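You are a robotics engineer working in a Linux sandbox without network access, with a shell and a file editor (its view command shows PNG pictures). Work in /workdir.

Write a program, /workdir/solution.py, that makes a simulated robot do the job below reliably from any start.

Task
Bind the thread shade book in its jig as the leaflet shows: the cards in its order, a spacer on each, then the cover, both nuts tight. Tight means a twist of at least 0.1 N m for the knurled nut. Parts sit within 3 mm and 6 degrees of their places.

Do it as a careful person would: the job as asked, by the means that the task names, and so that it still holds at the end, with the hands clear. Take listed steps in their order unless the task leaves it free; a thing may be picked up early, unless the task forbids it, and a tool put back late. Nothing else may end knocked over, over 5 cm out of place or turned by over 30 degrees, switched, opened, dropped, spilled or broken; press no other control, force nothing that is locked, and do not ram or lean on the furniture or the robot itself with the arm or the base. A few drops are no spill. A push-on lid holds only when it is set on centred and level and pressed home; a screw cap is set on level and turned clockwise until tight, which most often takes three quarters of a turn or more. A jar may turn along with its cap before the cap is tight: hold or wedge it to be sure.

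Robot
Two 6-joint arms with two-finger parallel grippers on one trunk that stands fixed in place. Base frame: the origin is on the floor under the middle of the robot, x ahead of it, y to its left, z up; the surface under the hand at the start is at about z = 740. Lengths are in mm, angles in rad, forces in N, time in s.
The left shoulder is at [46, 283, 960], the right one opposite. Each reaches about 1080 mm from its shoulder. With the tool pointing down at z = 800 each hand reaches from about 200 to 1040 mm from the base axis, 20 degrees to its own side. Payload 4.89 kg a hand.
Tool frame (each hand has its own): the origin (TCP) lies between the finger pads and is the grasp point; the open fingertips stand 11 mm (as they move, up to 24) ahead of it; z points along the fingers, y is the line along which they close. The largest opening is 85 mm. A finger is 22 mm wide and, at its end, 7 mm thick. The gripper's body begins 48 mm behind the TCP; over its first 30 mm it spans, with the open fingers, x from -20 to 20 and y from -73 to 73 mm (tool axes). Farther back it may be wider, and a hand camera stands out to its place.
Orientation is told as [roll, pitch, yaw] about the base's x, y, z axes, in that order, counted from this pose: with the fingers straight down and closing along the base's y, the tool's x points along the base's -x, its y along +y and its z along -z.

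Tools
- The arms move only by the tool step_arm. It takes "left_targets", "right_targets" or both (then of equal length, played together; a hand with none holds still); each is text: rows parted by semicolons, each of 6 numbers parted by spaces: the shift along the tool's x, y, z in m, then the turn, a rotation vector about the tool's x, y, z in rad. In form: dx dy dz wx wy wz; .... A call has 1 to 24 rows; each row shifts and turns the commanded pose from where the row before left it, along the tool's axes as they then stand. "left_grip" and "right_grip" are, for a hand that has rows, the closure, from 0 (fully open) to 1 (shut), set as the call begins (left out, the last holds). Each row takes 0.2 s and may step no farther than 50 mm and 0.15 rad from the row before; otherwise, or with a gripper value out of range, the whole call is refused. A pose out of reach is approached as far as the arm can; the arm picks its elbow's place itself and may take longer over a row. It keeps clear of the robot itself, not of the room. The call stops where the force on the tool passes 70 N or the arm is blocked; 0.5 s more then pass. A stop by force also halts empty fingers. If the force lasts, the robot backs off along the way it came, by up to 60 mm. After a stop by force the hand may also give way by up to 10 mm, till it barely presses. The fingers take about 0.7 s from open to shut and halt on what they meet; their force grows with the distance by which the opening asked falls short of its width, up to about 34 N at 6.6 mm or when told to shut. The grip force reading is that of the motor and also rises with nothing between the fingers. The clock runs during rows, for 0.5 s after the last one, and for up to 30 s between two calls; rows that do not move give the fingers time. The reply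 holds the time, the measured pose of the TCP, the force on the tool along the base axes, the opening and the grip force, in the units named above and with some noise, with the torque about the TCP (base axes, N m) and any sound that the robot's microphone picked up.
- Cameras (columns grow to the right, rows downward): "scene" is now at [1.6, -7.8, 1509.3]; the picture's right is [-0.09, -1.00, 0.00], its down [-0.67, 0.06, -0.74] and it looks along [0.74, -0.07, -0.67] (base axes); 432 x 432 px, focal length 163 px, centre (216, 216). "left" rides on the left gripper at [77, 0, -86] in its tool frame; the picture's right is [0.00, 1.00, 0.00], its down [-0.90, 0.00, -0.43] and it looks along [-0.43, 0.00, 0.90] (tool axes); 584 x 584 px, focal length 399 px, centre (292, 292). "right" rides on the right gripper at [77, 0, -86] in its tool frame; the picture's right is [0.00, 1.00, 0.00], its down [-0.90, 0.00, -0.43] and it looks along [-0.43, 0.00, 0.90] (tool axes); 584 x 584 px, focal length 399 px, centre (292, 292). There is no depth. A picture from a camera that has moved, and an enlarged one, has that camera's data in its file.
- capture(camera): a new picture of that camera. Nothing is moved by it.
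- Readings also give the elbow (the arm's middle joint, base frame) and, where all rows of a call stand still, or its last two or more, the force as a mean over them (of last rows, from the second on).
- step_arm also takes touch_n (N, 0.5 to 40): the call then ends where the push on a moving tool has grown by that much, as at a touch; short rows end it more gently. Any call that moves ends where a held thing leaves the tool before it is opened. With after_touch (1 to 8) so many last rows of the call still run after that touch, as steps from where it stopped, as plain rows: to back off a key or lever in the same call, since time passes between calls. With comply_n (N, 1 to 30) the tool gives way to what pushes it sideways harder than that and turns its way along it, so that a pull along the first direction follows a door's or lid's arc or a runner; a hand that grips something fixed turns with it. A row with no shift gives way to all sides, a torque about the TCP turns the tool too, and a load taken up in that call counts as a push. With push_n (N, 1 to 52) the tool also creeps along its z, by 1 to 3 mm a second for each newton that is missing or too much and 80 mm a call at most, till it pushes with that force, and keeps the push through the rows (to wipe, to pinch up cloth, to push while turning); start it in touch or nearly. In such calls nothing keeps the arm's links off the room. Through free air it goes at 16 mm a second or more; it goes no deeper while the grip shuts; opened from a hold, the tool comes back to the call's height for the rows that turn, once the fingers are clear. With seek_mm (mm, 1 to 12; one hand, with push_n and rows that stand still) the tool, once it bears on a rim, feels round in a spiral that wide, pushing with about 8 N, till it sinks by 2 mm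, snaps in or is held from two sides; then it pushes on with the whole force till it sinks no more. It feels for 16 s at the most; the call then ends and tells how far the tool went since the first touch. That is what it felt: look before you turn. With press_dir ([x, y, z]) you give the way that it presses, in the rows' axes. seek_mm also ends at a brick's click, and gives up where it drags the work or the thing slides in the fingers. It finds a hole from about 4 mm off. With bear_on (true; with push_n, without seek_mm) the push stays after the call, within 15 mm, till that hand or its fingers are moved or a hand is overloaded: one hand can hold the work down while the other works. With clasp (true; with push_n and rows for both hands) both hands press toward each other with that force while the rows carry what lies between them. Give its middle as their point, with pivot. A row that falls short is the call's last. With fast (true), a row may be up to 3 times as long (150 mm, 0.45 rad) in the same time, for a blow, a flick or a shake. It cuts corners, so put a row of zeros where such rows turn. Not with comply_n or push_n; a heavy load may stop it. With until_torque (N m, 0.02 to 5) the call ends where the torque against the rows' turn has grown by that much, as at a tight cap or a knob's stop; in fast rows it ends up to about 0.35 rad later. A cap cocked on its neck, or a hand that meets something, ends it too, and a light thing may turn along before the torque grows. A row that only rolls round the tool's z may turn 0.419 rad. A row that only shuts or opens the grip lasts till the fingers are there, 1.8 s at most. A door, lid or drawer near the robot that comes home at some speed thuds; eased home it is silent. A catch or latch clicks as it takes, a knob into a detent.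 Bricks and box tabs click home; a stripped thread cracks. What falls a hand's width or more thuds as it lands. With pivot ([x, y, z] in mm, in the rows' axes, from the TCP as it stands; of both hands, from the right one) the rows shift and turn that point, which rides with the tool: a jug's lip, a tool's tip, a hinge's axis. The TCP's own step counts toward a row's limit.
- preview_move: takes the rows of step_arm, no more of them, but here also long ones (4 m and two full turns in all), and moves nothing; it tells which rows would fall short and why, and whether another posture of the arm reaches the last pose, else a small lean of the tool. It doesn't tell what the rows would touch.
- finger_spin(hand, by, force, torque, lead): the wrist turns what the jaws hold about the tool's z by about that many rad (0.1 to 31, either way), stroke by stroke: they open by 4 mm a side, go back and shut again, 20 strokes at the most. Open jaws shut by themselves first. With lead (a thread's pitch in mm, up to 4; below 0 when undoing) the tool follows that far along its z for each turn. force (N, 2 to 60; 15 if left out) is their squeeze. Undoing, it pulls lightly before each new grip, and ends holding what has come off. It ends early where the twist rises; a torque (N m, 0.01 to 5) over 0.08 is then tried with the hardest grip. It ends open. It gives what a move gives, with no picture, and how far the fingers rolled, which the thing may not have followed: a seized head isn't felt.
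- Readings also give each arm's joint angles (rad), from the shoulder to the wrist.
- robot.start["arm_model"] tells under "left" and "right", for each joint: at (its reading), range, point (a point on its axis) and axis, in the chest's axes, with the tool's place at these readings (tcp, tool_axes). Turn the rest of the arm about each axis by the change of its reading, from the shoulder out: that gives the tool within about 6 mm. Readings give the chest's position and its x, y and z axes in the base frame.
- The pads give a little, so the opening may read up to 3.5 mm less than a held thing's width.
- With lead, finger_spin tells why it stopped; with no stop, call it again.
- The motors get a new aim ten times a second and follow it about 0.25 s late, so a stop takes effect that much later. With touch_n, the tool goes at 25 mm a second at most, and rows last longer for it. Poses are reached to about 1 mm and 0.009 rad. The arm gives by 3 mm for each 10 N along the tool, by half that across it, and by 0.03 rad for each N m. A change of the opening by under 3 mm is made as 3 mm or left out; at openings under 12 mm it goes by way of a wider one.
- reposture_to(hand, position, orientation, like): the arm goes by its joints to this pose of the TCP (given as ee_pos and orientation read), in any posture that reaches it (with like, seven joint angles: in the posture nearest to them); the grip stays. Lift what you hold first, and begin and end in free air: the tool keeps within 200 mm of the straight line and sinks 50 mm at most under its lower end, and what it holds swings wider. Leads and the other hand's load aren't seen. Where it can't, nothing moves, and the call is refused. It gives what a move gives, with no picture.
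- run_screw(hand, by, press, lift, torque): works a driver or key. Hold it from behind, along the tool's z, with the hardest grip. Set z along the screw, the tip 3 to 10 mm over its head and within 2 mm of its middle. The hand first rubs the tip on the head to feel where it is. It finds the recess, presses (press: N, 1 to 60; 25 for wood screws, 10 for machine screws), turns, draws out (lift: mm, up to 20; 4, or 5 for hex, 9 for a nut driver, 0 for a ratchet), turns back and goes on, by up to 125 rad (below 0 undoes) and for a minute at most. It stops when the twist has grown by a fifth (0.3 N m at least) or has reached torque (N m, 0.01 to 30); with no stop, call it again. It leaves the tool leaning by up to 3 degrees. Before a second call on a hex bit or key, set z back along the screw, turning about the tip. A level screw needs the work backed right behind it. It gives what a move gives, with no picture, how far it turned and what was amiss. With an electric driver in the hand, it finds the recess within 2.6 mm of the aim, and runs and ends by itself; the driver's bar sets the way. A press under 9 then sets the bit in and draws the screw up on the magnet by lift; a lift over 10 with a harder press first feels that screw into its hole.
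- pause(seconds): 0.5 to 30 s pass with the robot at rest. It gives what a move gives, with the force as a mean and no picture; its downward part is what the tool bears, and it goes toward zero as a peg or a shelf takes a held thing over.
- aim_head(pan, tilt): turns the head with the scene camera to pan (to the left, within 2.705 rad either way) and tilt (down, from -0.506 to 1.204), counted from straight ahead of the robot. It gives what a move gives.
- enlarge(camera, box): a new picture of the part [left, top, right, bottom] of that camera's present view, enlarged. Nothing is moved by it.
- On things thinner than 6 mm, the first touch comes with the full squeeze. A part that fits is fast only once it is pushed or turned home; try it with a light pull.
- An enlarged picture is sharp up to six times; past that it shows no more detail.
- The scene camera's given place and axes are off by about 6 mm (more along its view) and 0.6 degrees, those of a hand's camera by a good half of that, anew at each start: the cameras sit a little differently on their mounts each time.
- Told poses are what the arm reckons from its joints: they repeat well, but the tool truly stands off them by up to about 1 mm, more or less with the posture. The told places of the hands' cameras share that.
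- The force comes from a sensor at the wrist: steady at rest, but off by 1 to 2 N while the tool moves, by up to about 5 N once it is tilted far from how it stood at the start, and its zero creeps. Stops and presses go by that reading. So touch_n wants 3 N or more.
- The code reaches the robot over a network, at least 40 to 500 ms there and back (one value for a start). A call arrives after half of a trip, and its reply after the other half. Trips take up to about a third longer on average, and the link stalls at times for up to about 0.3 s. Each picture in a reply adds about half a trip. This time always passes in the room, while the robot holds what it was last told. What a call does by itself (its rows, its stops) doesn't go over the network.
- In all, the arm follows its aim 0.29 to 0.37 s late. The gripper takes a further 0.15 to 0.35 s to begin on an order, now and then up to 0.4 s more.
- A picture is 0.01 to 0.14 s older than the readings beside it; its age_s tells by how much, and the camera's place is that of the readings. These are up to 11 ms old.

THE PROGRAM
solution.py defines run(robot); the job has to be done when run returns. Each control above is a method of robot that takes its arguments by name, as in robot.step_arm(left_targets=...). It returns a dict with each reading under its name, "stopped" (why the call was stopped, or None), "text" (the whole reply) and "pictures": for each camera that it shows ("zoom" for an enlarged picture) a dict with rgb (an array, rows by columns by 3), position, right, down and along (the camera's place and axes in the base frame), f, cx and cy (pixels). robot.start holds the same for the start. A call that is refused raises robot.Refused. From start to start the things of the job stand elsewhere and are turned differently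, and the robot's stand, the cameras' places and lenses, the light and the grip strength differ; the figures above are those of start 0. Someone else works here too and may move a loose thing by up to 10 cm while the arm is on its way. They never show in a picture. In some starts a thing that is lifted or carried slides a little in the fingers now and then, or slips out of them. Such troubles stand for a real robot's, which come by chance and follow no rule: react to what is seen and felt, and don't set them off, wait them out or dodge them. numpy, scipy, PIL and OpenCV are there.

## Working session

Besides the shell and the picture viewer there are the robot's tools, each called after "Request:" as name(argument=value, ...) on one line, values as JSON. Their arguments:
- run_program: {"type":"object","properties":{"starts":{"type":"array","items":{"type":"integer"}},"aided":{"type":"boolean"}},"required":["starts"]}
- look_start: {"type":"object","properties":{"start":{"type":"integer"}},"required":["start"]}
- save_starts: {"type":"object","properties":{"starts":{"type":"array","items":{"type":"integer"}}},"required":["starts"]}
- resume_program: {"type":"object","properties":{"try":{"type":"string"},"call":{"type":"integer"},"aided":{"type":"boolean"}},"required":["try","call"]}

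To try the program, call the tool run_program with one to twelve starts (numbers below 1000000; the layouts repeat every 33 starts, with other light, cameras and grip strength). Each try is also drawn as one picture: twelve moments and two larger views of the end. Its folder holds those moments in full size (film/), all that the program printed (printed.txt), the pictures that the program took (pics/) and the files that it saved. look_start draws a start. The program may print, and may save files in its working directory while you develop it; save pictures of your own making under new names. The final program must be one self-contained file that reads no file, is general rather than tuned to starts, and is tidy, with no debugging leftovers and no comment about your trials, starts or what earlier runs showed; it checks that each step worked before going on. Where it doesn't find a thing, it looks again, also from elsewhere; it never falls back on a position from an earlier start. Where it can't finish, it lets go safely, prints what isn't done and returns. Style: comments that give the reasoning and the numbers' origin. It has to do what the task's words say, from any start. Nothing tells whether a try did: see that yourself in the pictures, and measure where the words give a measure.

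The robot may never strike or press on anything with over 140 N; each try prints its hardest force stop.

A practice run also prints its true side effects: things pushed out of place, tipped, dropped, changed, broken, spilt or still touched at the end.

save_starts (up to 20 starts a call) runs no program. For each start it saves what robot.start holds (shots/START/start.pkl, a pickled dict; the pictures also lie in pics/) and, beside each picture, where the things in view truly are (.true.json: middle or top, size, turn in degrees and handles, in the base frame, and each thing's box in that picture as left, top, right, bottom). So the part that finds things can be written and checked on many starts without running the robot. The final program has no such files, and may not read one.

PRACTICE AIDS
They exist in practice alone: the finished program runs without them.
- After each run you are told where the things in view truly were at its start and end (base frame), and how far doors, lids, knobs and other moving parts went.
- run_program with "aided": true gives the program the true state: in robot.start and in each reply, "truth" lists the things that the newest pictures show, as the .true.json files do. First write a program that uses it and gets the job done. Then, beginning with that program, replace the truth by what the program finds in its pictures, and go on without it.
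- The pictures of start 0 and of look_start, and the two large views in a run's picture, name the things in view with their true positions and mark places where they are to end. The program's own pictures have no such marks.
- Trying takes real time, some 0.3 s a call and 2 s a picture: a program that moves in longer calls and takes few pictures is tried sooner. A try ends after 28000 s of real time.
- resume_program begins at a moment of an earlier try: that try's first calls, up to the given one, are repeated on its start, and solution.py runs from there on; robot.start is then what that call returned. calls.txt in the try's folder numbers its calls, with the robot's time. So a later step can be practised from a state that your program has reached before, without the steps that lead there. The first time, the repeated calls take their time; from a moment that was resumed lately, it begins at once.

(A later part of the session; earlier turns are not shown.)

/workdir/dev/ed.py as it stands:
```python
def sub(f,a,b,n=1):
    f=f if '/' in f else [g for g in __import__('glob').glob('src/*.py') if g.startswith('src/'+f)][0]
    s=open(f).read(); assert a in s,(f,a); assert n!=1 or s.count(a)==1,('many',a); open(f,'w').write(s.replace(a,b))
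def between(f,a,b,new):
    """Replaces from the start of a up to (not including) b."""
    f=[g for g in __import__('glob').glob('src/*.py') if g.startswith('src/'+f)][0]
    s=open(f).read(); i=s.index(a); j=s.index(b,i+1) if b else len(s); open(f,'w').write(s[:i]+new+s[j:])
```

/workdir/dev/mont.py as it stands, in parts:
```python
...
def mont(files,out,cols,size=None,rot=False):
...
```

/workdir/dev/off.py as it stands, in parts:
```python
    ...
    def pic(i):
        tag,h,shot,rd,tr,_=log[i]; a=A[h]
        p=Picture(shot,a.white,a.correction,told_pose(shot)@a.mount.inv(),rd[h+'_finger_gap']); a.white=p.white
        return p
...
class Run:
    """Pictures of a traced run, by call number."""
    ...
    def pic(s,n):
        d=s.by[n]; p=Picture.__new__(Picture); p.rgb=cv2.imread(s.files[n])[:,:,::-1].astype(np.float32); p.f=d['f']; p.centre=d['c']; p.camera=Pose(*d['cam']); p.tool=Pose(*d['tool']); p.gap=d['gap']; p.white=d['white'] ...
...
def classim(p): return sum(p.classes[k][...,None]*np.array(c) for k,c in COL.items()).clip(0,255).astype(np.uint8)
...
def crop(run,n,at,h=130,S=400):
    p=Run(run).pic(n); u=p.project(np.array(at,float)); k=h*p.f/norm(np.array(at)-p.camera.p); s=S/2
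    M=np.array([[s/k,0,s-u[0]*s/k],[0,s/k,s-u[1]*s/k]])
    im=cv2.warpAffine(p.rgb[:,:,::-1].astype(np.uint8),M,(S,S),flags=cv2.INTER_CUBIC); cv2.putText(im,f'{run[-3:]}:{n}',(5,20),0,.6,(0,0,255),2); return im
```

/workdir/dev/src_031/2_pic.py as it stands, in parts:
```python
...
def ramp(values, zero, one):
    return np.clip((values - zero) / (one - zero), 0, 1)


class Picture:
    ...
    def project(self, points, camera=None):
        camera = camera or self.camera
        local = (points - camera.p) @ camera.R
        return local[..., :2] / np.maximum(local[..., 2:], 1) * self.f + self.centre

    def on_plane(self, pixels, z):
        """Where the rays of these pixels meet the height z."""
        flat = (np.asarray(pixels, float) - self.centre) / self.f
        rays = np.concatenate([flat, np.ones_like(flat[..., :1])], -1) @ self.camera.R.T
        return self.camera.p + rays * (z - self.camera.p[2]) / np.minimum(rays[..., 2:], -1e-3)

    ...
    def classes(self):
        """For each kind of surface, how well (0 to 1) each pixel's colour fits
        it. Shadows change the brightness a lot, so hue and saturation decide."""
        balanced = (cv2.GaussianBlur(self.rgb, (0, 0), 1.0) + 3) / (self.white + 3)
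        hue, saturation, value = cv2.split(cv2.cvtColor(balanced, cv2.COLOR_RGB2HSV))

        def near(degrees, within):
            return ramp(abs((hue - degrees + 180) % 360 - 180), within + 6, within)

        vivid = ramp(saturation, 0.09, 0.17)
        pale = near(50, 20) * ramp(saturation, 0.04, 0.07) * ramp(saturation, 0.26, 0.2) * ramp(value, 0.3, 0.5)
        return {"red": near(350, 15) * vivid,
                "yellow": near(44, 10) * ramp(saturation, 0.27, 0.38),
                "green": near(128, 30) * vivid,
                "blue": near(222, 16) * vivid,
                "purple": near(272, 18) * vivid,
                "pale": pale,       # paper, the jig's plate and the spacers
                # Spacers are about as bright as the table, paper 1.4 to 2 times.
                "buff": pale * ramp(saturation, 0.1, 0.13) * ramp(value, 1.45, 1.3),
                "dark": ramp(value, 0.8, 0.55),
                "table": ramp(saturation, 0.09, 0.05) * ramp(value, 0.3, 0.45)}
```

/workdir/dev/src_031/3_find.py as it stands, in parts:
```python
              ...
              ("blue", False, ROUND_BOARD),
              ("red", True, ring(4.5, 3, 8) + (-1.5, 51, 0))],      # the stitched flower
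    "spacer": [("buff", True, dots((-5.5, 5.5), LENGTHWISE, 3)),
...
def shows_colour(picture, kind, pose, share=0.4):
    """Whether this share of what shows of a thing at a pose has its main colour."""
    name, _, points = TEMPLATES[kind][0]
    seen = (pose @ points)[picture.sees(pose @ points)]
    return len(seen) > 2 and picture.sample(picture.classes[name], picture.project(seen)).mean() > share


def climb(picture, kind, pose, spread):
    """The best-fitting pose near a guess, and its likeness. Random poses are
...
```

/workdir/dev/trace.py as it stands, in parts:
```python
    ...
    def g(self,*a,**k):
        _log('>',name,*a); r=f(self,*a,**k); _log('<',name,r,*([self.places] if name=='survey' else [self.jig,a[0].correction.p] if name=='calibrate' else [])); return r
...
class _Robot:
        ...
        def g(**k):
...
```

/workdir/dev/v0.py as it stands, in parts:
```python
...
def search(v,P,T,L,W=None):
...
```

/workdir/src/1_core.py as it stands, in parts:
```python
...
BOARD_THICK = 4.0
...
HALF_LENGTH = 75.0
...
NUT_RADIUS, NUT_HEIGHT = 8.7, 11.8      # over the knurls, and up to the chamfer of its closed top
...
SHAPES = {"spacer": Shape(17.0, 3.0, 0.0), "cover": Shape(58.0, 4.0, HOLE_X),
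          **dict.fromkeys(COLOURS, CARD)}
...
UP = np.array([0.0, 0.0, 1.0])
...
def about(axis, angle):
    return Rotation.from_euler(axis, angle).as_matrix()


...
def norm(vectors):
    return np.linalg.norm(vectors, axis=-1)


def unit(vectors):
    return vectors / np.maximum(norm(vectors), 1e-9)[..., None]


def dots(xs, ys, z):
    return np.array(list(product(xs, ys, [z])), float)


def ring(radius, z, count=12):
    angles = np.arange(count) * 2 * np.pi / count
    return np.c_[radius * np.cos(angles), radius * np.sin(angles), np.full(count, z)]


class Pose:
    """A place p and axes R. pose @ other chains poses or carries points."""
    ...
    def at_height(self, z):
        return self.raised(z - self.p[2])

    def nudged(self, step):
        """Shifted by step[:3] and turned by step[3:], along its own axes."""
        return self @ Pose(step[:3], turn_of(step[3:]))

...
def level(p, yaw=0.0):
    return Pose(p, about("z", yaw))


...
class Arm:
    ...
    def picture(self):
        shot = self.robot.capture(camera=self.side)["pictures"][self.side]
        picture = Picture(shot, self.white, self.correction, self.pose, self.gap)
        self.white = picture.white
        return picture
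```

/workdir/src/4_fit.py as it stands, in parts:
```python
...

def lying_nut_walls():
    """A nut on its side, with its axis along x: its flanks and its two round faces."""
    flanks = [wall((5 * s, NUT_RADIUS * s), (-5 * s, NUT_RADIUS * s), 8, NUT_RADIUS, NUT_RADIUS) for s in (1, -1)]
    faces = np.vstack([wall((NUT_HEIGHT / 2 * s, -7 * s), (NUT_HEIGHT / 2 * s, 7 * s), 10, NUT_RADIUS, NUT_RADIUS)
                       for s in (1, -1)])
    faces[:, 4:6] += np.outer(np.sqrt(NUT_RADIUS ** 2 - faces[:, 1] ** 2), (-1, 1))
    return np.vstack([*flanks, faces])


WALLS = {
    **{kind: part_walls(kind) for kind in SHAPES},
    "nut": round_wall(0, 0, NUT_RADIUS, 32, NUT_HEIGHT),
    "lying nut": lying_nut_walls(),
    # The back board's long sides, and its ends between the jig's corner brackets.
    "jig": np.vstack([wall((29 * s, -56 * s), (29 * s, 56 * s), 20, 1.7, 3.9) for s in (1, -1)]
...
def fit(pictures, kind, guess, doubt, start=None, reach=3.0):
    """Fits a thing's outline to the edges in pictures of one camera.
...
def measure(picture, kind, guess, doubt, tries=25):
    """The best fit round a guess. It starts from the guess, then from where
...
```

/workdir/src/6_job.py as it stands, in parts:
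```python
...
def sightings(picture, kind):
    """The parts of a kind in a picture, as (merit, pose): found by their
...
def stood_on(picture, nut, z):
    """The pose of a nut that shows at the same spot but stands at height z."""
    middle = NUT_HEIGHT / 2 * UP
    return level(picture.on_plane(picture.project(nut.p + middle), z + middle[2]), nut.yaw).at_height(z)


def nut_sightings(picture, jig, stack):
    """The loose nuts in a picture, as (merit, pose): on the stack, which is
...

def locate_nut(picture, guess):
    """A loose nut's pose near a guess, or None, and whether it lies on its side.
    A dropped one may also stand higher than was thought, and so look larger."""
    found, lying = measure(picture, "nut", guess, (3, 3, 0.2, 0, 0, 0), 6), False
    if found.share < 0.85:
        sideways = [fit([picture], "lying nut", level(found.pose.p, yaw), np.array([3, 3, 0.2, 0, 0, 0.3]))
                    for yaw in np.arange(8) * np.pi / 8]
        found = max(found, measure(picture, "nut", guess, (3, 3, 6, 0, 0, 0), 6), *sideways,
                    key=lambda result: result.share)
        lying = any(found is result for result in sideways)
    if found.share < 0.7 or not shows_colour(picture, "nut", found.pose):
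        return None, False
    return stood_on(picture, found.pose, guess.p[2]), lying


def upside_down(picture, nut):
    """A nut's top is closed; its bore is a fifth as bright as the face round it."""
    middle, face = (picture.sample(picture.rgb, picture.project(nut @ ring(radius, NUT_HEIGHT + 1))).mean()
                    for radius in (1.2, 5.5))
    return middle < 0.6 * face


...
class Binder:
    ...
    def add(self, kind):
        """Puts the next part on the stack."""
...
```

View /tmp/m.png

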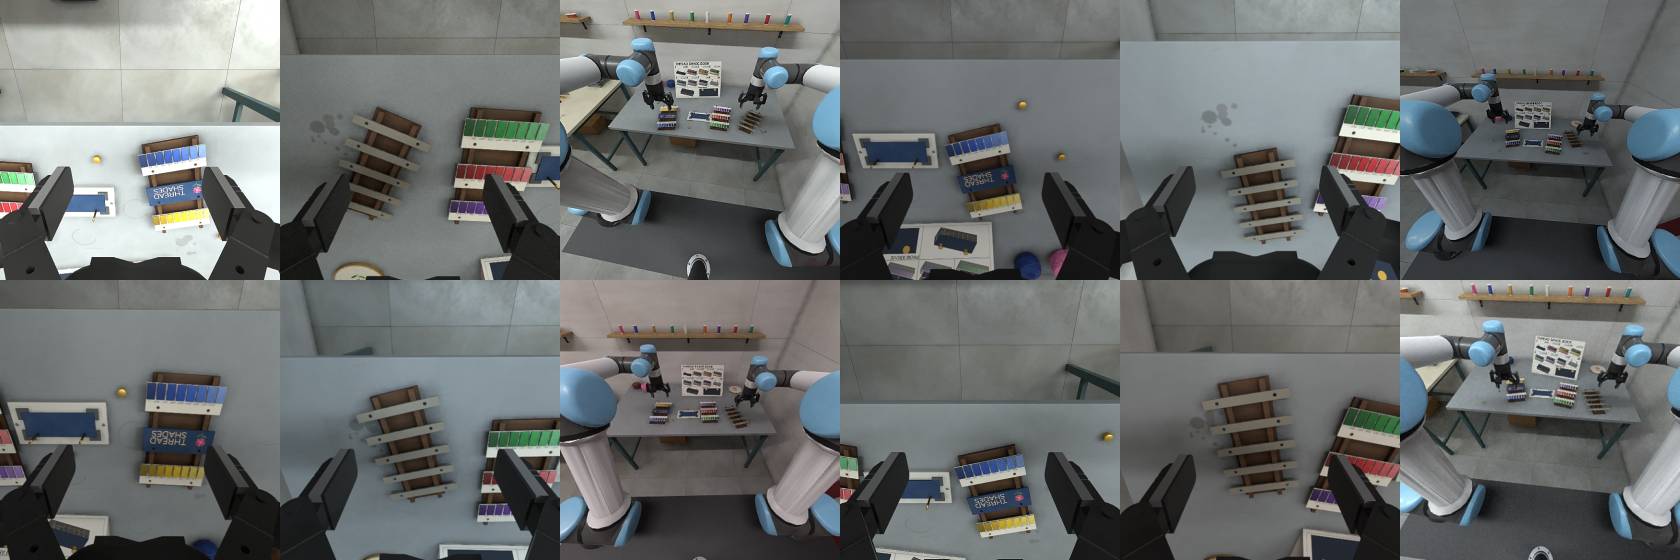

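Request:
save_starts(starts=[1000,1001,1002,1003,1004,1005,1006,1007,1008,1009,1010,1011,1012,1013,1014,1015,1016,1017,1018,1019])

```text
shots/1000: start.pkl, pics/000_scene.true.json, pics/000_right.true.json, pics/000_left.true.json
shots/1001: start.pkl, pics/000_scene.true.json, pics/000_right.true.json, pics/000_left.true.json
shots/1002: start.pkl, pics/000_scene.true.json, pics/000_right.true.json, pics/000_left.true.json
shots/1003: start.pkl, pics/000_scene.true.json, pics/000_right.true.json, pics/000_left.true.json
shots/1004: start.pkl, pics/000_scene.true.json, pics/000_right.true.json, pics/000_left.true.json
shots/1005: start.pkl, pics/000_scene.true.json, pics/000_right.true.json, pics/000_left.true.json
shots/1006: start.pkl, pics/000_scene.true.json, pics/000_right.true.json, pics/000_left.true.json
shots/1007: start.pkl, pics/000_scene.true.json, pics/000_right.true.json, pics/000_left.true.json
shots/1008: start.pkl, pics/000_scene.true.json, pics/000_right.true.json, pics/000_left.true.json
shots/1009: start.pkl, pics/000_scene.true.json, pics/000_right.true.json, pics/000_left.true.json
shots/1010: start.pkl, pics/000_scene.true.json, pics/000_right.true.json, pics/000_left.true.json
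shots/1011: start.pkl, pics/000_scene.true.json, pics/000_right.true.json, pics/000_left.true.json
shots/1012: start.pkl, pics/000_scene.true.json, pics/000_right.true.json, pics/000_left.true.json
shots/1013: start.pkl, pics/000_scene.true.json, pics/000_right.true.json, pics/000_left.true.json
shots/1014: start.pkl, pics/000_scene.true.json, pics/000_right.true.json, pics/000_left.true.json
shots/1015: start.pkl, pics/000_scene.true.json, pics/000_right.true.json, pics/000_left.true.json
shots/1016: start.pkl, pics/000_scene.true.json, pics/000_right.true.json, pics/000_left.true.json
shots/1017: start.pkl, pics/000_scene.true.json, pics/000_right.true.json, pics/000_left.true.json
shots/1018: start.pkl, pics/000_scene.true.json, pics/000_right.true.json, pics/000_left.true.json
shots/1019: start.pkl, pics/000_scene.true.json, pics/000_right.true.json, pics/000_left.true.json
```

```bash
cd /workdir; cat > dev/expo.py <<'E'
import cv2,glob,numpy as np
rows={c:[] for c in('left','right','scene')}; seen=set()
for d in glob.glob('shots/*')+glob.glob('runs/0*'):
    s=d.split('start')[-1].split('/')[-1]
    if s in seen: continue
    fs={c:glob.glob(f'{d}/pics/000_{c}.png') for c in rows}
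    if not all(fs.values()): continue
    seen.add(s)
    for c in rows:
        im=cv2.imread(fs[c][0]); rows[c].append((float(np.median(im)),s,round(float((im.min(2)>250).mean()),3)))
for c in rows:
    r=sorted(rows[c]); print(c,len(r),r[:4],r[-6:])
E
python3 dev/expo.py
```

```text
left 131 [(69.0, '24', 0.0), (86.0, '199', 0.0), (89.0, '191', 0.0), (90.0, '178', 0.0)] [(126.0, '104', 0.0), (128.0, '208', 0.0), (129.0, '214', 0.0), (131.0, '8', 0.0), (134.0, '105', 0.0), (196.0, '211', 0.04)]
right 131 [(81.0, '15', 0.0), (86.0, '102', 0.0), (88.0, '185', 0.0), (89.0, '1002', 0.0)] [(123.0, '108', 0.0), (124.0, '99', 0.0), (126.0, '12', 0.0), (128.0, '145', 0.0), (131.0, '26', 0.0), (135.0, '61', 0.0)]
scene 131 [(91.0, '13', 0.0), (91.0, '61', 0.0), (92.0, '2', 0.0), (94.0, '4', 0.0)] [(128.0, '24', 0.0), (130.0, '198', 0.0), (130.0, '22', 0.0), (133.0, '14', 0.0), (141.0, '111', 0.0), (145.0, '130', 0.001)]
```

```bash
cd /workdir && python3 - <<'E'
exec(open('dev/ed.py').read())
sub('2','''        balanced = (cv2.GaussianBlur(self.rgb, (0, 0), 1.0) + 3) / (self.white + 3)
        hue, saturation, value = cv2.split(cv2.cvtColor(balanced, cv2.COLOR_RGB2HSV))
''','''        smooth = cv2.GaussianBlur(self.rgb, (0, 0), 1.0)
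        hue, saturation, value = cv2.split(cv2.cvtColor((smooth + 3) / (self.white + 3), cv2.COLOR_RGB2HSV))
''')
sub('2','''                "pale": pale,       # paper, the jig's plate and the spacers
''','''                # Paper, the jig's plate and the spacers. Overexposed, they turn white.
                "pale": np.maximum(pale, ramp(smooth.min(2), 225, 240) * ramp(smooth[..., 0], 245, 252)),
''')
E
cat > dev/t_gain.py <<'E'
exec(open('dev/off.py').read())
import re
def gained(R,n,level_):
    p=R.pic(n)
    if level_:
        k=level_/p.white.mean(); p.rgb=np.clip(np.round(p.rgb*k),0,255).astype(np.float32); p.white=p.white*np.float32(k)
    return p
def survey_pics(R):
    T=open(R.dir+'/trace.txt').read(); a=int(re.search(r'\[(\d+) \d+\] > survey',T)[1]); b=int(re.search(r'\[(\d+) \d+\] < survey',T)[1])
    x,y,z,w=map(float,re.findall(r'sight \w pic\d+ <(\S+),(\S+),(\S+) y(\S+) ',T)[0])
    return [n for n in R.by if a<n<=b],level((x,y,z),w)
def survey(P,J):
    out={}
    for kind in [*SHAPES,'nut']:
        F=[f for p in P for f in (sightings(p,kind) if kind in SHAPES else nut_sightings(p,J,4))]; pl=[]
        for sc,pose in sorted(F,key=lambda f:-f[0]):
            if all(norm((pose.p-o.p)[:2])>12 for _,o in pl): pl.append((sc,pose))
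        out[kind]=' '.join(f'({o.p[0]:.0f},{o.p[1]:.0f},{o.p[2]:.0f}|{sc:.2f})' for sc,o in sorted(pl,key=lambda t:t[1].p[0]))
    return out
if __name__=='__main__':
    for run in sys.argv[2:]:
        if run.endswith('211'):
            R=Run(run); print(run,survey([R.pic(n) for n in (8,10,13,19,22,25)],level((811,130,749)))); continue
        R=Run(run); ns,J=survey_pics(R)
        print(run,survey([gained(R,n,float(sys.argv[1])) for n in ns],J))
E
(timeout 400 python3 dev/t_gain.py 226 032_start211 032_start195 032_start198 > /tmp/o1 &  timeout 400 python3 dev/t_gain.py 226 032_start200 032_start208 032_start215 > /tmp/o2; wait); cat /tmp/o1 /tmp/o2
```

```text
032_start211 {'spacer': '(727,-238,759|2.00) (772,-259,759|2.00) (820,-278,759|2.00) (866,-299,759|2.00) (908,-320,759|2.00)', 'cover': '(766,393,759|1.36)', 'red': '(825,-40,759|1.99)', 'yellow': '(859,411,759|1.80)', 'green': '(731,-34,759|2.00)', 'blue': '(676,374,759|1.93)', 'purple': '(920,-46,759|1.89)', 'nut': '(675,194,740|0.88) (941,535,740|0.98)'}
032_start195 {'spacer': '(688,-222,759|1.83) (738,-219,759|1.98) (788,-216,759|2.00) (838,-212,759|2.00) (888,-209,759|2.00)', 'cover': '(812,93,763|1.20) (833,406,759|1.94)', 'red': '(832,-22,759|1.95)', 'yellow': '(928,415,759|1.96)', 'green': '(740,-43,759|1.67)', 'blue': '(736,394,759|1.79)', 'purple': '(924,-1,759|1.79)', 'nut': '(656,375,740|1.00) (1027,485,740|1.00)'}
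032_start198 {'spacer': '(787,-362,759|2.00) (836,-350,759|2.00) (883,-339,759|2.00) (932,-326,759|2.00) (982,-313,759|2.00)', 'cover': '', 'red': '(811,-89,759|1.94)', 'yellow': '', 'green': '(716,-94,759|1.66)', 'blue': '(800,281,759|1.89)', 'purple': '(907,-83,759|1.82)', 'nut': ''}
032_start200 {'spacer': '(717,-335,759|2.00) (759,-331,759|2.00) (814,-322,759|2.00) (864,-315,759|2.00) (914,-308,759|2.00)', 'cover': '(891,297,759|2.00)', 'red': '(873,-111,759|1.89)', 'yellow': '(983,323,759|1.91)', 'green': '(781,-89,759|1.83)', 'blue': '(799,274,759|2.00)', 'purple': '(965,-133,759|1.91)', 'nut': '(720,519,740|1.00) (864,431,740|1.00)'}
032_start208 {'spacer': '(678,-373,759|1.99) (726,-388,759|2.00) (774,-403,759|2.00) (794,-363,771|1.34) (822,-419,759|2.00) (870,-434,759|2.00)', 'cover': '(771,223,759|1.43)', 'red': '(763,-176,759|1.85)', 'yellow': '(871,217,759|1.76)', 'green': '', 'blue': '(680,236,759|1.81)', 'purple': '(857,-163,759|1.77)', 'nut': '(872,410,740|0.88)'}
032_start215 {'spacer': '(743,-231,759|1.98) (787,-254,759|2.00) (833,-275,759|2.00) (879,-296,759|2.00) (924,-317,759|2.00)', 'cover': '(861,133,740|1.27)', 'red': '(816,-53,759|1.95)', 'yellow': '(1036,313,759|1.66)', 'green': '(723,-37,759|1.66)', 'blue': '(848,315,759|1.82)', 'purple': '(911,-67,759|1.86)', 'nut': '(939,602,740|0.91) (996,530,740|0.93)'}
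```

```bash
cd /workdir && cat > /tmp/a.py <<'E'
import sys; sys.argv=['x']
s=open('dev/t_gain.py').read().split("if __name__")[0]; exec(s)
ims=[];cl=[]
for run,i in (('032_start198',3),('032_start198',4),('032_start208',0),('032_start215',3)):
    R=Run(run); ns,J=survey_pics(R); p=gained(R,ns[i],226); print(run,ns,[R.by[n]['side'] for n in ns],R.pic(ns[i]).white)
    ims.append(p.rgb[:,:,::-1].astype(np.uint8)); cl.append(classim(p))
mont(ims+cl,'/tmp/m.png',4,450)
E
python3 /tmp/a.py
```

```text
032_start198 [39, 41, 44, 48, 50, 53] ['right', 'right', 'right', 'left', 'left', 'left'] [111.73 109.84 106.18]
032_start198 [39, 41, 44, 48, 50, 53] ['right', 'right', 'right', 'left', 'left', 'left'] [111.73 109.84 106.18]
032_start208 [39, 41, 44, 48, 50, 53] ['right', 'right', 'right', 'left', 'left', 'left'] [125.14 124.24 125.18]
032_start215 [39, 41, 44, 48, 50, 53] ['right', 'right', 'right', 'left', 'left', 'left'] [100.   103.58 104.42]
```

View /tmp/m.png

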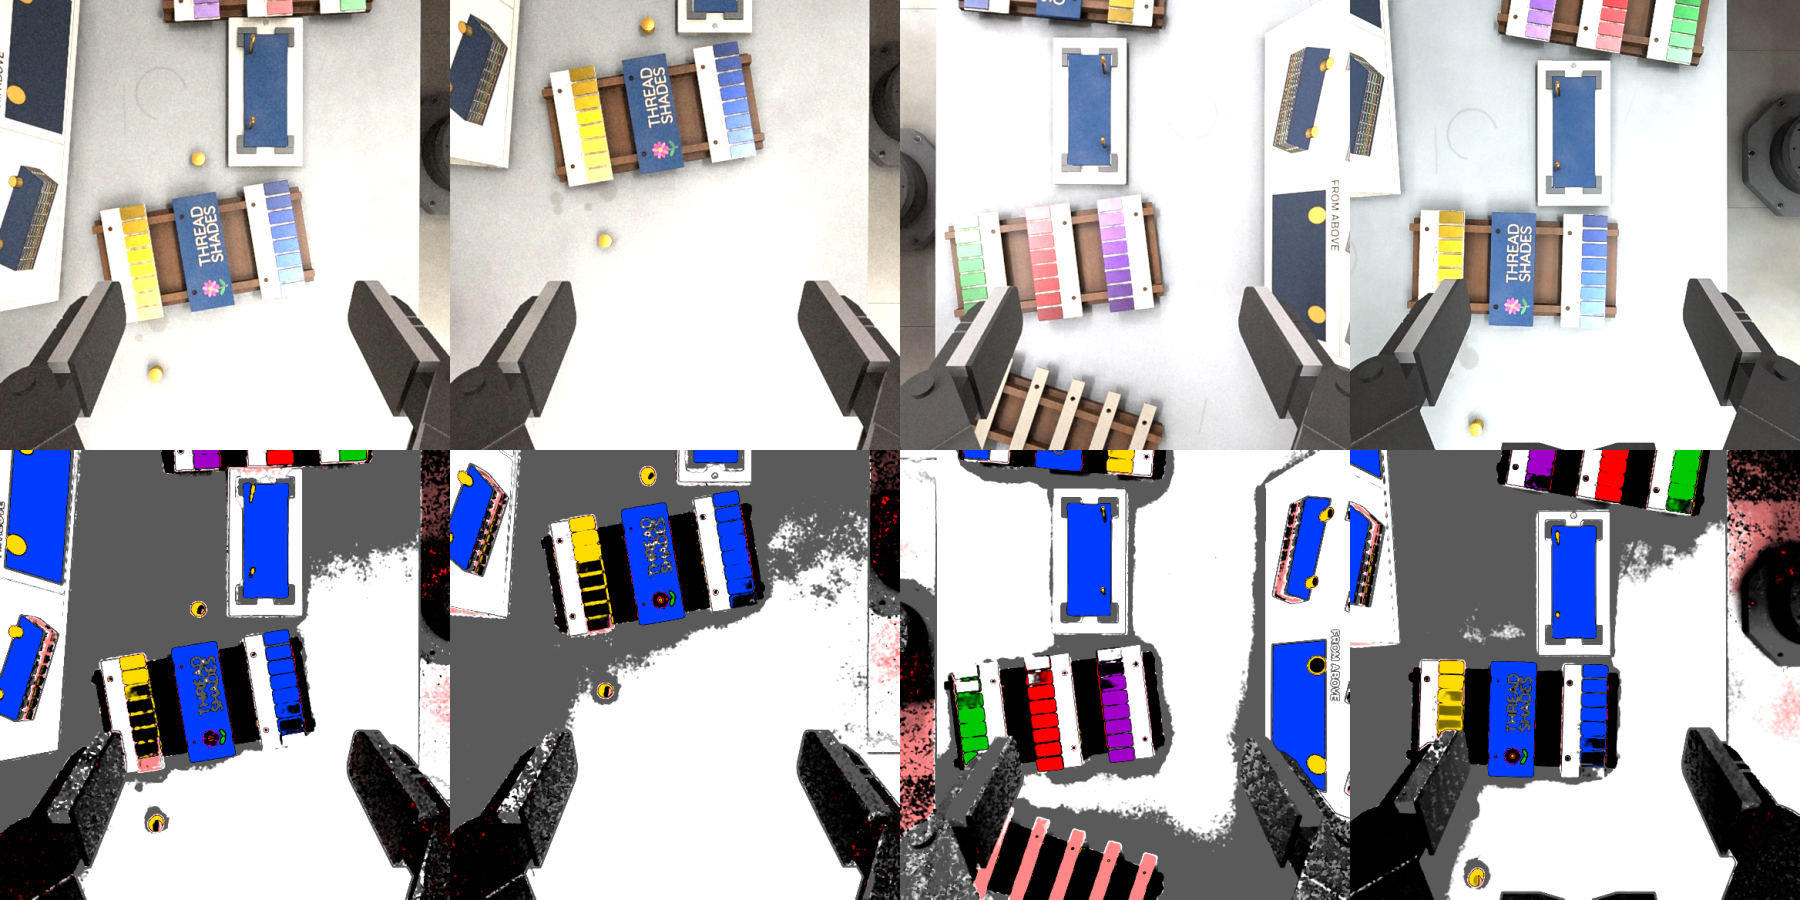

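```bash
cd /workdir && python3 - <<'E'
exec(open('dev/ed.py').read())
sub('2','''        def near(degrees, within):
            return ramp(abs((hue - degrees + 180) % 360 - 180), within + 6, within)
''','''        # Where a channel is overexposed, the hue shifts, and at last all turns white.
        clipped = ramp(smooth.max(2), 245, 253)

        def near(degrees, within):
            return ramp(abs((hue - degrees + 180) % 360 - 180) - 18 * clipped, within + 6, within)
''')
sub('2','''                # Paper, the jig's plate and the spacers. Overexposed, they turn white.
                "pale": np.maximum(pale, ramp(smooth.min(2), 225, 240) * ramp(smooth[..., 0], 245, 252)),
''','''                "pink": near(340, 25) * vivid,
                # Paper, the jig's plate and the spacers.
                "pale": np.maximum(pale, clipped * ramp(smooth.min(2), 225, 240)),
''')
sub('2','''near(44, 10) * ramp(saturation, 0.27, 0.38)''','''near(44, 10) * ramp(saturation + 0.12 * clipped, 0.27, 0.38)''')
sub('3','''("red", True, ring(4.5''','''("pink", True, ring(4.5''')
E
(timeout 400 python3 dev/t_gain.py 226 032_start211 032_start195 032_start198 > /tmp/o1 &  timeout 400 python3 dev/t_gain.py 226 032_start200 032_start208 032_start215 > /tmp/o2; wait); cat /tmp/o1 /tmp/o2
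```

```text
032_start211 {'spacer': '(727,-238,759|2.00) (772,-259,759|2.00) (820,-278,759|2.00) (866,-299,759|2.00) (908,-320,759|2.00)', 'cover': '(766,393,759|2.00)', 'red': '(825,-40,759|1.99)', 'yellow': '(859,411,759|1.98)', 'green': '(731,-34,759|2.00)', 'blue': '(674,373,740|1.92)', 'purple': '(920,-46,759|1.89)', 'nut': '(685,197,740|1.00) (945,537,740|1.00)'}
032_start195 {'spacer': '(688,-222,759|1.83) (738,-219,759|1.98) (788,-216,759|2.00) (838,-212,759|2.00) (888,-209,759|2.00)', 'cover': '(811,93,762|1.20) (833,406,759|2.00)', 'red': '(832,-22,759|1.93)', 'yellow': '(927,414,759|1.99)', 'green': '(740,-43,759|1.67)', 'blue': '(736,394,759|1.86)', 'purple': '(924,-1,759|1.88) (939,-38,756|1.19)', 'nut': '(656,376,740|1.00) (1027,485,740|1.00)'}
032_start198 {'spacer': '(787,-362,759|2.00) (836,-350,759|2.00) (883,-339,759|2.00) (932,-326,759|2.00) (982,-313,759|2.00)', 'cover': '(893,293,759|2.00)', 'red': '(811,-89,759|1.94)', 'yellow': '(992,308,740|1.82)', 'green': '(716,-94,759|1.66)', 'blue': '(800,281,759|1.93)', 'purple': '(906,-85,759|1.82)', 'nut': '(903,172,740|1.00) (961,462,740|1.00)'}
032_start200 {'spacer': '(717,-335,759|2.00) (759,-331,759|2.00) (814,-322,759|2.00) (864,-315,759|2.00) (914,-308,759|2.00)', 'cover': '(891,299,759|2.00)', 'red': '(873,-111,759|1.89)', 'yellow': '(983,323,759|1.99)', 'green': '(781,-89,759|1.83)', 'blue': '(799,274,759|2.00)', 'purple': '(965,-133,759|1.96)', 'nut': '(720,519,740|1.00) (864,434,740|1.00)'}
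032_start208 {'spacer': '(678,-373,759|1.99) (726,-388,759|2.00) (774,-403,759|2.00) (794,-363,771|1.34) (822,-419,759|2.00) (870,-434,759|2.00)', 'cover': '(777,226,759|2.00)', 'red': '(763,-176,759|1.84)', 'yellow': '(871,217,759|1.99)', 'green': '', 'blue': '(682,235,759|1.84)', 'purple': '(857,-163,759|1.81)', 'nut': '(754,359,740|1.00) (877,414,740|1.00)'}
032_start215 {'spacer': '(743,-231,759|1.98) (787,-254,759|2.00) (833,-275,759|2.00) (879,-296,759|2.00) (924,-317,759|2.00)', 'cover': '(861,133,740|1.27) (942,315,759|2.00)', 'red': '(816,-53,759|1.95)', 'yellow': '(1036,313,759|1.96)', 'green': '(723,-37,759|1.66)', 'blue': '(848,315,759|1.87)', 'purple': '(910,-69,759|1.90)', 'nut': '(939,607,740|1.00) (996,532,740|1.00)'}
```

```bash
cd /workdir && cat > /tmp/a.py <<'E'
exec(open('dev/off.py').read())
import re
def attitude(picture,nut):
    middle=nut.p+7*UP
    _,labels=cv2.connectedComponents(cv2.morphologyEx(np.uint8(picture.classes['yellow']>.5),cv2.MORPH_OPEN,np.ones((3,3))))
    px=np.int32(picture.project(nut@ring(4,7))); label=np.bincount(labels[px[:,1],px[:,0]])[1:]
    if not label.any(): return None
    blob=np.argwhere(labels==1+label.argmax())[:,::-1]
    def breadths(pixels): return np.ptp(pixels@ring(1,0,24)[:,:2].T,axis=0)
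    rims=np.r_[ring(NUT_RADIUS,-6,24),ring(NUT_RADIUS,6,24)]
    yaws=np.arange(0,np.pi,.1)
    cost=[np.std(breadths(blob)-breadths(picture.project(Pose(middle,R)@rims))) for R in [np.eye(3)]+[about('z',y)@about('y',np.pi/2) for y in yaws]]
    return cost[0],min(cost[1:]),yaws[np.argmin(cost[1:])]
ims=[]
for run in ['032_start%d'%s for s in (195,196,197,198,199,200,208,209,214,215,216)]:
    R=Run(run); T=open(R.dir+'/trace.txt').read()
    for n,rest in re.findall(r'locate_nut pic(\d+) (.*)',T):
        n=int(n); p=R.pic(n); g=Pose(*[f for f in p.fits if f[0]=='nut'][0][1])
        if norm(p.camera.p-g.p)<208: continue
        a=attitude(p,g); im=crop(run,n,g.p+7*UP,17,130)
        cv2.rectangle(im,(0,0),(130,24),(0,0,0),-1); cv2.putText(im,f'{run[-3:]}:{n} '+('L' if 'LYING' in rest else 'N' if 'None' in rest else 'U'),(2,12),0,.4,(255,255,255),1)
        if a:
            cv2.putText(im,'%.1f %.1f'%a[:2],(2,23),0,.4,(0,255,255) if a[1]<a[0] else (0,255,0),1)
            if a[1]<a[0]:
                u=p.project(level(g.p+7*UP,a[2])@dots((-15,15),[0],0)); d=unit(u[1]-u[0])*62
                cv2.line(im,tuple(np.int32(65-d)),tuple(np.int32(65+d)),(255,0,255),1)
        ims.append(im)
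print(len(ims)); mont(ims,'/tmp/m.png',13,130)
E
timeout 550 python3 /tmp/a.py
```

```text
100
```

View /tmp/m.png

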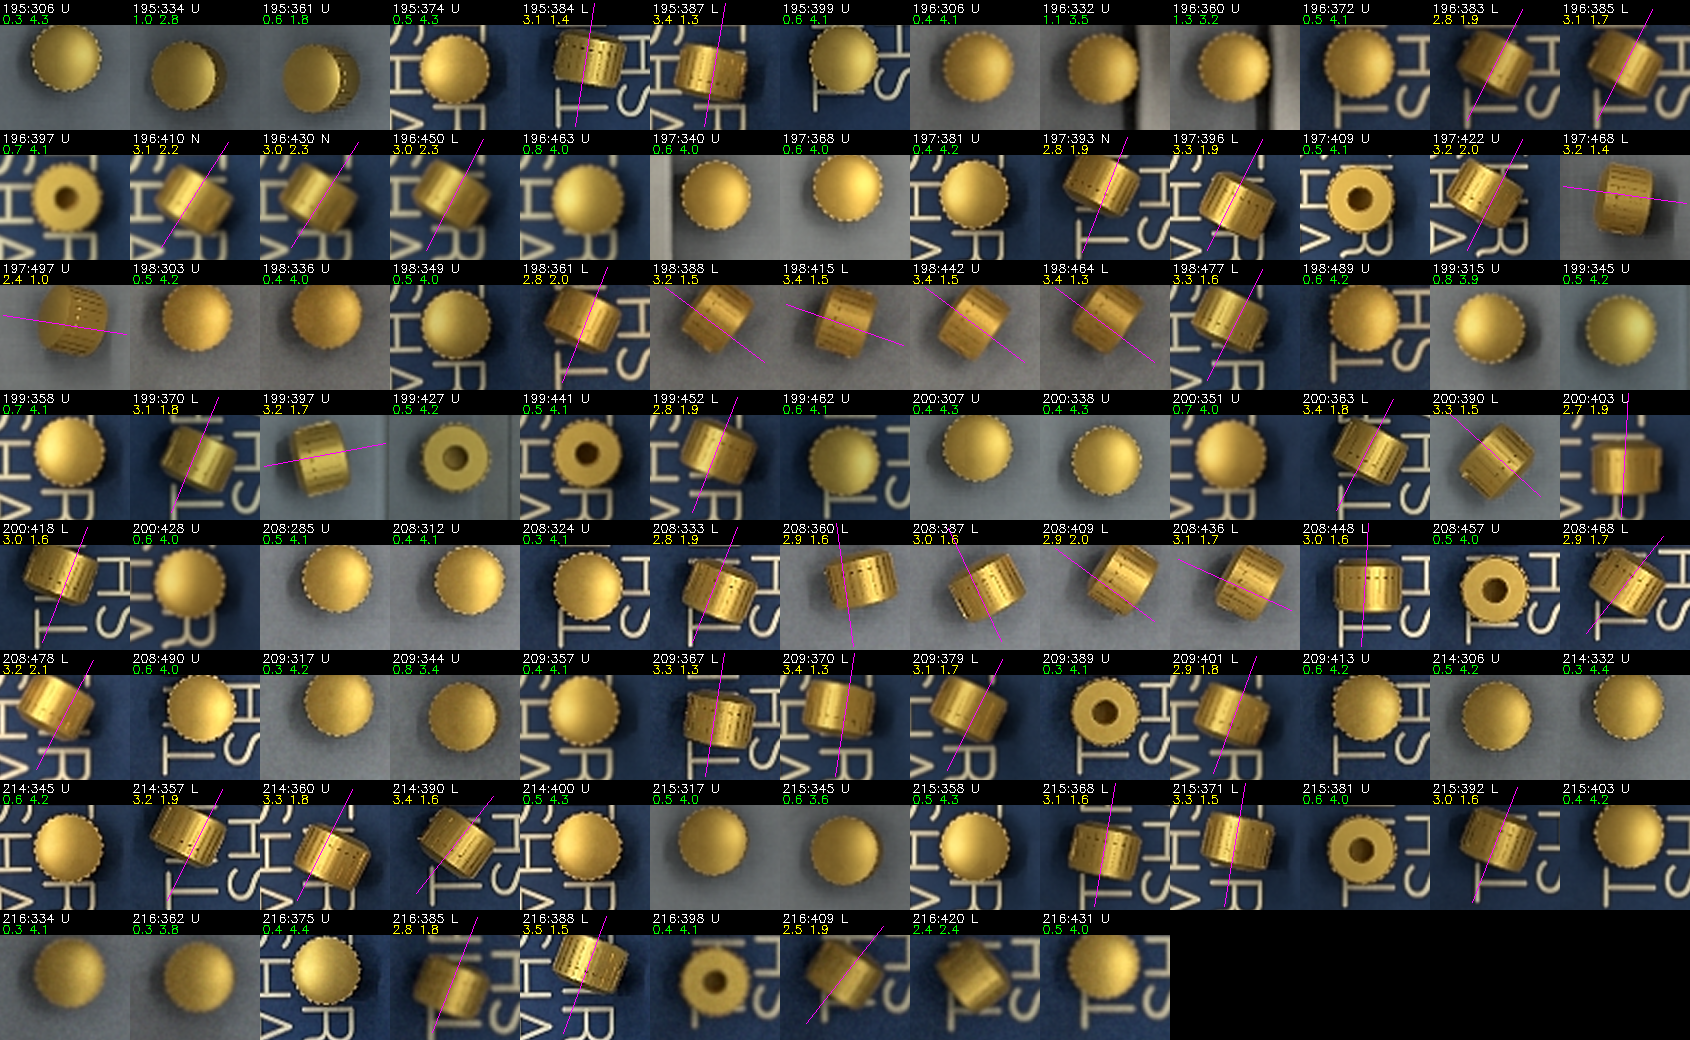

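```bash
cd /workdir && python3 - <<'E'
exec(open('dev/ed.py').read())
between('4','def lying_nut_walls','WALLS = {','')
sub('4','''    "lying nut": lying_nut_walls(),
''','')
between('6','def locate_nut(','def upside_down','''def nut_on_side(picture, guess):
    """The pose of a nut near a guess if it lies on its side, with its axis
    along x; else None. How broad its image is in each direction tells that."""
    def breadths(pixels):
        return np.ptp(pixels @ ring(1, 0, 24)[:, :2].T, axis=0)

    yellow = cv2.morphologyEx(np.uint8(picture.classes["yellow"] > 0.5), cv2.MORPH_OPEN, np.ones((3, 3)))
    _, labels, _, middles = cv2.connectedComponentsWithStats(yellow)
    misses = norm(picture.on_plane(middles[1:], guess.p[2] + NUT_RADIUS) - guess.p - NUT_RADIUS * UP)
    if not (misses < 12).any():
        return None
    patch = np.argwhere(labels == 1 + misses.argmin())[:, ::-1]
    middle = picture.on_plane(patch.mean(0), guess.p[2] + NUT_RADIUS)
    # Its rims are chamfered by about 1.5 mm.
    rims = np.vstack([ring(NUT_RADIUS - chamfer, end * (NUT_HEIGHT / 2 - 1 + chamfer), 24)
                      for chamfer, end in product((0, 1.5), (1, -1))])
    attitudes = [Pose(middle)] + [level(middle, yaw) @ Pose(R=about("y", np.pi / 2)) for yaw in np.arange(0, 3.1, 0.1)]
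    best = min(attitudes, key=lambda pose: np.std(breadths(patch) - breadths(picture.project(pose @ rims))))
    return level(middle, best.yaw).at_height(guess.p[2]) if best.tilt > 1 else None


def locate_nut(picture, guess):
    """A loose nut's pose near a guess, or None, and whether it lies on its side.
    A dropped one may also stand higher than was thought, and so look larger."""
    for doubt in (0.2, 6):
        found = measure(picture, "nut", guess, (3, 3, doubt, 0, 0, 0), 6)
        lying = found.share < 0.93 and nut_on_side(picture, guess)
        if lying:
            return lying, True
        if found.share > 0.7 and shows_colour(picture, "nut", found.pose):
            return stood_on(picture, found.pose, guess.p[2]), False
    return None, False


''')
E
cat > /tmp/a.py <<'E'
exec(open('dev/off.py').read())
import re
ims=[]
for run in ['032_start%d'%s for s in (195,196,197,198,199,200,208,209,214,215,216)]:
    R=Run(run); T=open(R.dir+'/trace.txt').read()
    for n,rest in re.findall(r'locate_nut pic(\d+) (.*)',T):
        n=int(n); p=R.pic(n); g=Pose(*[f for f in p.fits if f[0]=='nut'][0][1])
        r,l=locate_nut(p,g); near=norm(p.camera.p-g.p)<208
        if not near and r is not None and l==('LYING' in rest) and not l: continue
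        if near and r is not None and not l and 'LYING' not in rest and p.fits[0][4]>=.93: continue
        c=(r or g).p+8*UP; im=crop(run,n,c,17,130)
        cv2.rectangle(im,(0,0),(130,24),(0,0,0),-1); cv2.putText(im,f'{run[-3:]}:{n} '+('L' if l else 'N' if r is None else 'U')+(' near' if near else ''),(2,12),0,.4,(255,255,255),1)
        if l:
            u=p.project(level(c,r.yaw)@dots((-15,15),[0],0)); d=unit(u[1]-u[0])*62
            cv2.line(im,tuple(np.int32(65-d)),tuple(np.int32(65+d)),(255,0,255),1)
        ims.append(im)
print(len(ims)); mont(ims,'/tmp/m.png',13,120)
E
timeout 550 python3 /tmp/a.py
```

```text
69
```

View /tmp/m.png

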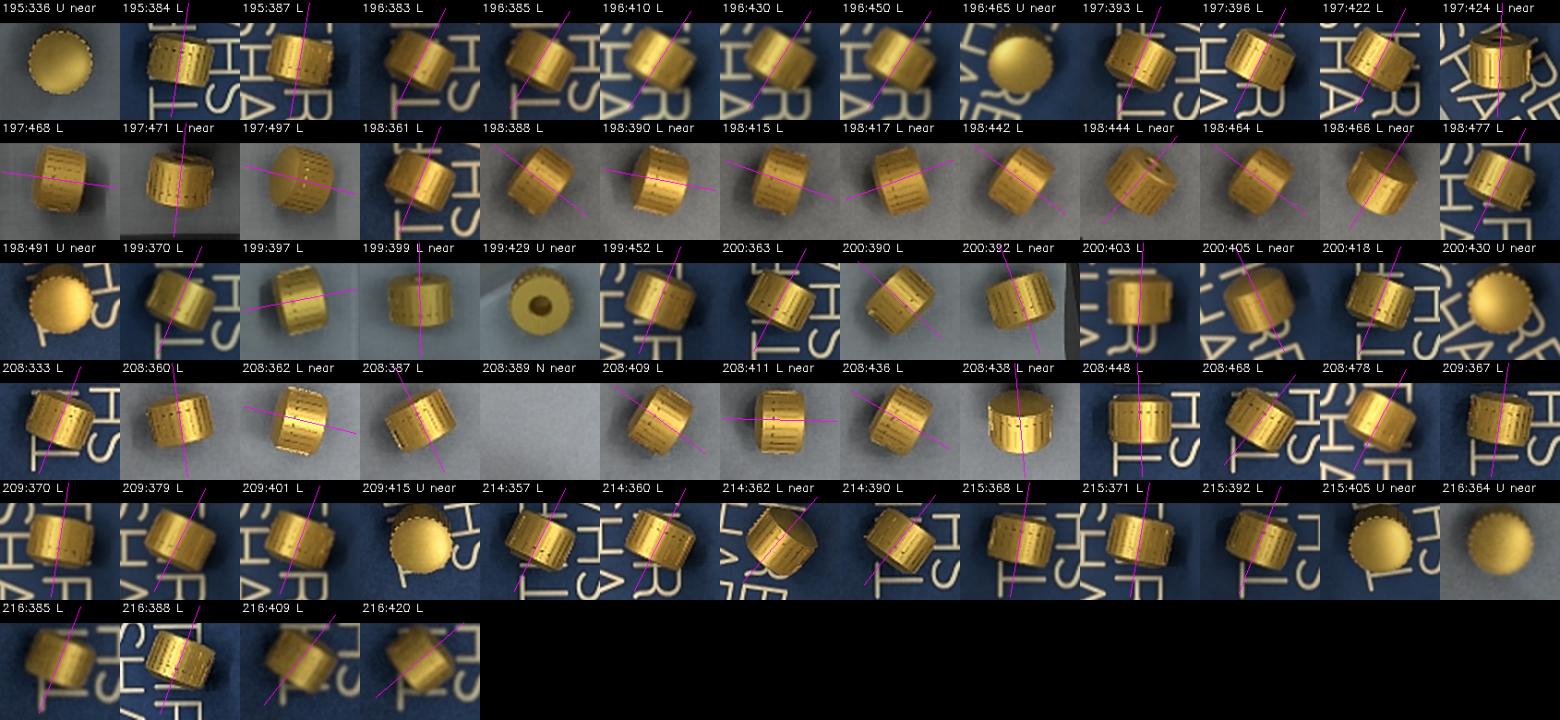

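```bash
cd /workdir && awk -F'[][ ]' '$2>=331 && $2<=367' runs/032_start195/trace.txt | cut -c1-190 | grep -v '> plan_nut'; echo; awk -F'[][ ]' '$2>=330 && $2<=366' runs/032_start196/trace.txt | cut -c1-190| grep -v '> plan_nut'; cat > /tmp/a.py <<'E'
exec(open('dev/off.py').read())
R=Run('032_start211'); jig=level((809.2,131.9,749),.004)
pictures=[R.pic(n) for n in (29,31,33,35)]
doubt = np.r_[10, 10, 0.4, 0.002, 0.002, 0.05, 4, 4, 6, 0.01, 0.01, 0.01]
corners = dots((-29, 29), (-HALF_LENGTH, HALF_LENGTH), BOARD_THICK)
shown = [picture.project(climb(picture, "jig", jig, (8, 8, 5, 0, 0, 0.03))[0] @ corners) for picture in pictures]
def cost(steps):
    pose, change = jig.nudged((steps * doubt)[:6]), (steps * doubt)[6:]
    misses = [picture.project(pose @ corners, picture.camera.nudged(change)) - pixels for picture, pixels in zip(pictures, shown)]
    return np.r_[np.ravel(misses) / 3, steps]
start = least_squares(cost, np.zeros(12), loss="soft_l1").x
r = fit(pictures, "jig", jig, doubt, start, reach=4); print(r.pose.p,r.share,r.correction.p)
E
python3 /tmp/a.py
```

```text
[331 818]   measure pic331 nut <831.0,230.5,781.2 y1.559 t0.000> sh 1.00 d [ 1.  -0.4 -1.3] [0. 0. 0.]
[331 818] < nut_height -1.33
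[331 818] < tighten True
[331 818] < fasten None
[331 818] > pick_nut right post
[334 826]   measure pic334 nut <1027.3,488.7,740.0 y-0.050 t0.000> sh 1.00 d [ 1.6  2.7 -0. ] [0. 0. 0.]
[334 826]   locate_nut pic334 <1027.3,488.7,740.0 y-0.050 t0.000> 
[334 826]   upside_down False
[334 826] < plan_nut (L,<4.7,0.0,29.7 y-0.000 t2.762>,<1027.3,488.7,740.0 y2.432 t0.000>)
[336 831]   measure pic336 nut <1027.9,488.7,740.0 y2.432 t0.000> sh 0.91 d [-0.4 -0.3 -0. ] [0. 0. 0.]
[336 831]   locate_nut pic336 <1027.9,488.7,740.0 y2.432 t0.000> 
[338 835]    step_arm l (1024.30,491.80,769.60) F (0.70,1.20,0.00) gap 25.90 
[341 840] < pick_nut None
[341 840] > pick_nut right post
[341 840] > survey (nut)
[357 879] < survey None {spacer:() cover:() red:() yellow:() green:() blue:() purple:() nut:(<1065.1,542.0,740.0 y-0.050 t0.000>)}
[361 891]   measure pic361 nut <1066.5,545.3,740.0 y-0.050 t0.000> sh 1.00 d [ 1.2  3.5 -0. ] [0. 0. 0.]
[361 891]   locate_nut pic361 <1066.5,545.3,740.0 y-0.050 t0.000> 
[361 891]   upside_down False
[361 891] < plan_nut (L,<7.0,0.0,29.5 y-0.000 t2.592>,<1066.5,545.3,740.0 y2.781 t0.000>)
[363 896]   measure pic363 nut <1066.9,545.5,740.1 y2.781 t0.000> sh 1.00 d [-0.3 -0.3  0.1] [0. 0. 0.]
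[363 896]   locate_nut pic363 <1066.9,545.5,740.0 y2.781 t0.000> 
[365 900]    step_arm l (1060.00,548.00,770.40) F (0.60,1.30,0.10) gap 25.20 
[366 902] < pick_nut (L,<-9.5,0.0,29.6 y-0.002 t2.594>,False)
[366 902] > rest_nut L <-9.5,0.0,29.6 y-0.002 t2.594> right post

[330 690]   measure pic330 nut <831.6,129.9,782.1 y1.563 t0.000> sh 1.00 d [ 0.1 -0.1 -0.4] [0. 0. 0.]
[330 690] < nut_height -0.43
[330 690] < tighten True
[330 690] < fasten None
[330 690] > pick_nut right post
[332 696]   measure pic332 nut <870.7,150.4,740.3 y-0.050 t0.000> sh 1.00 d [0.6 0.9 0.3] [0. 0. 0.]
[332 696]   locate_nut pic332 <870.7,150.4,740.0 y-0.050 t0.000> 
[332 696]   upside_down False
[332 696] < plan_nut (L,<4.0,0.0,27.4 y-0.000 t3.142>,<870.7,150.4,740.0 y0.167 t0.000>)
[334 702]   measure pic334 nut <870.0,150.4,739.9 y0.167 t0.000> sh 1.00 d [-0.8  0.1 -0.1] [0. 0. 0.]
[334 702]   locate_nut pic334 <869.9,150.4,740.0 y0.167 t0.000> 
[336 705]    step_arm l (874.20,150.90,772.60) F (0.60,0.50,1.60) gap 24.80 STOP stopped in row 6 (left hand): the force on the tool changed by as much as w
[340 710] < pick_nut None
[340 710] > pick_nut right post
[340 710] > survey (nut)
[356 744] < survey None {spacer:() cover:() red:() yellow:() green:() blue:() purple:() nut:(<871.3,148.8,740.0 y-0.050 t0.000>)}
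[360 755]   measure pic360 nut <871.6,149.1,740.3 y-0.050 t0.000> sh 1.00 d [0.3 0.3 0.3] [0. 0. 0.]
[360 755]   locate_nut pic360 <871.6,149.1,740.0 y-0.050 t0.000> 
[360 755]   upside_down False
[360 755] < plan_nut (L,<4.0,0.0,27.4 y-0.000 t3.142>,<871.6,149.1,740.0 y-0.008 t0.000>)
[362 760]   measure pic362 nut <870.9,149.0,740.0 y-0.008 t0.000> sh 0.95 d [-0.8 -0.1  0. ] [0. 0. 0.]
[362 760]   locate_nut pic362 <870.9,149.0,740.0 y-0.008 t0.000> 
[364 763]    step_arm l (875.20,149.10,767.70) F (0.90,0.10,0.40) gap 24.80 
[365 764] < pick_nut (L,<4.3,0.0,27.7 y-0.001 t3.139>,True)
[365 764] > rest_nut L <4.3,0.0,27.7 y-0.001 t3.139> right post
[812.38 130.89 748.97] 0.9375 [ 2.19  2.27 -4.42]
```

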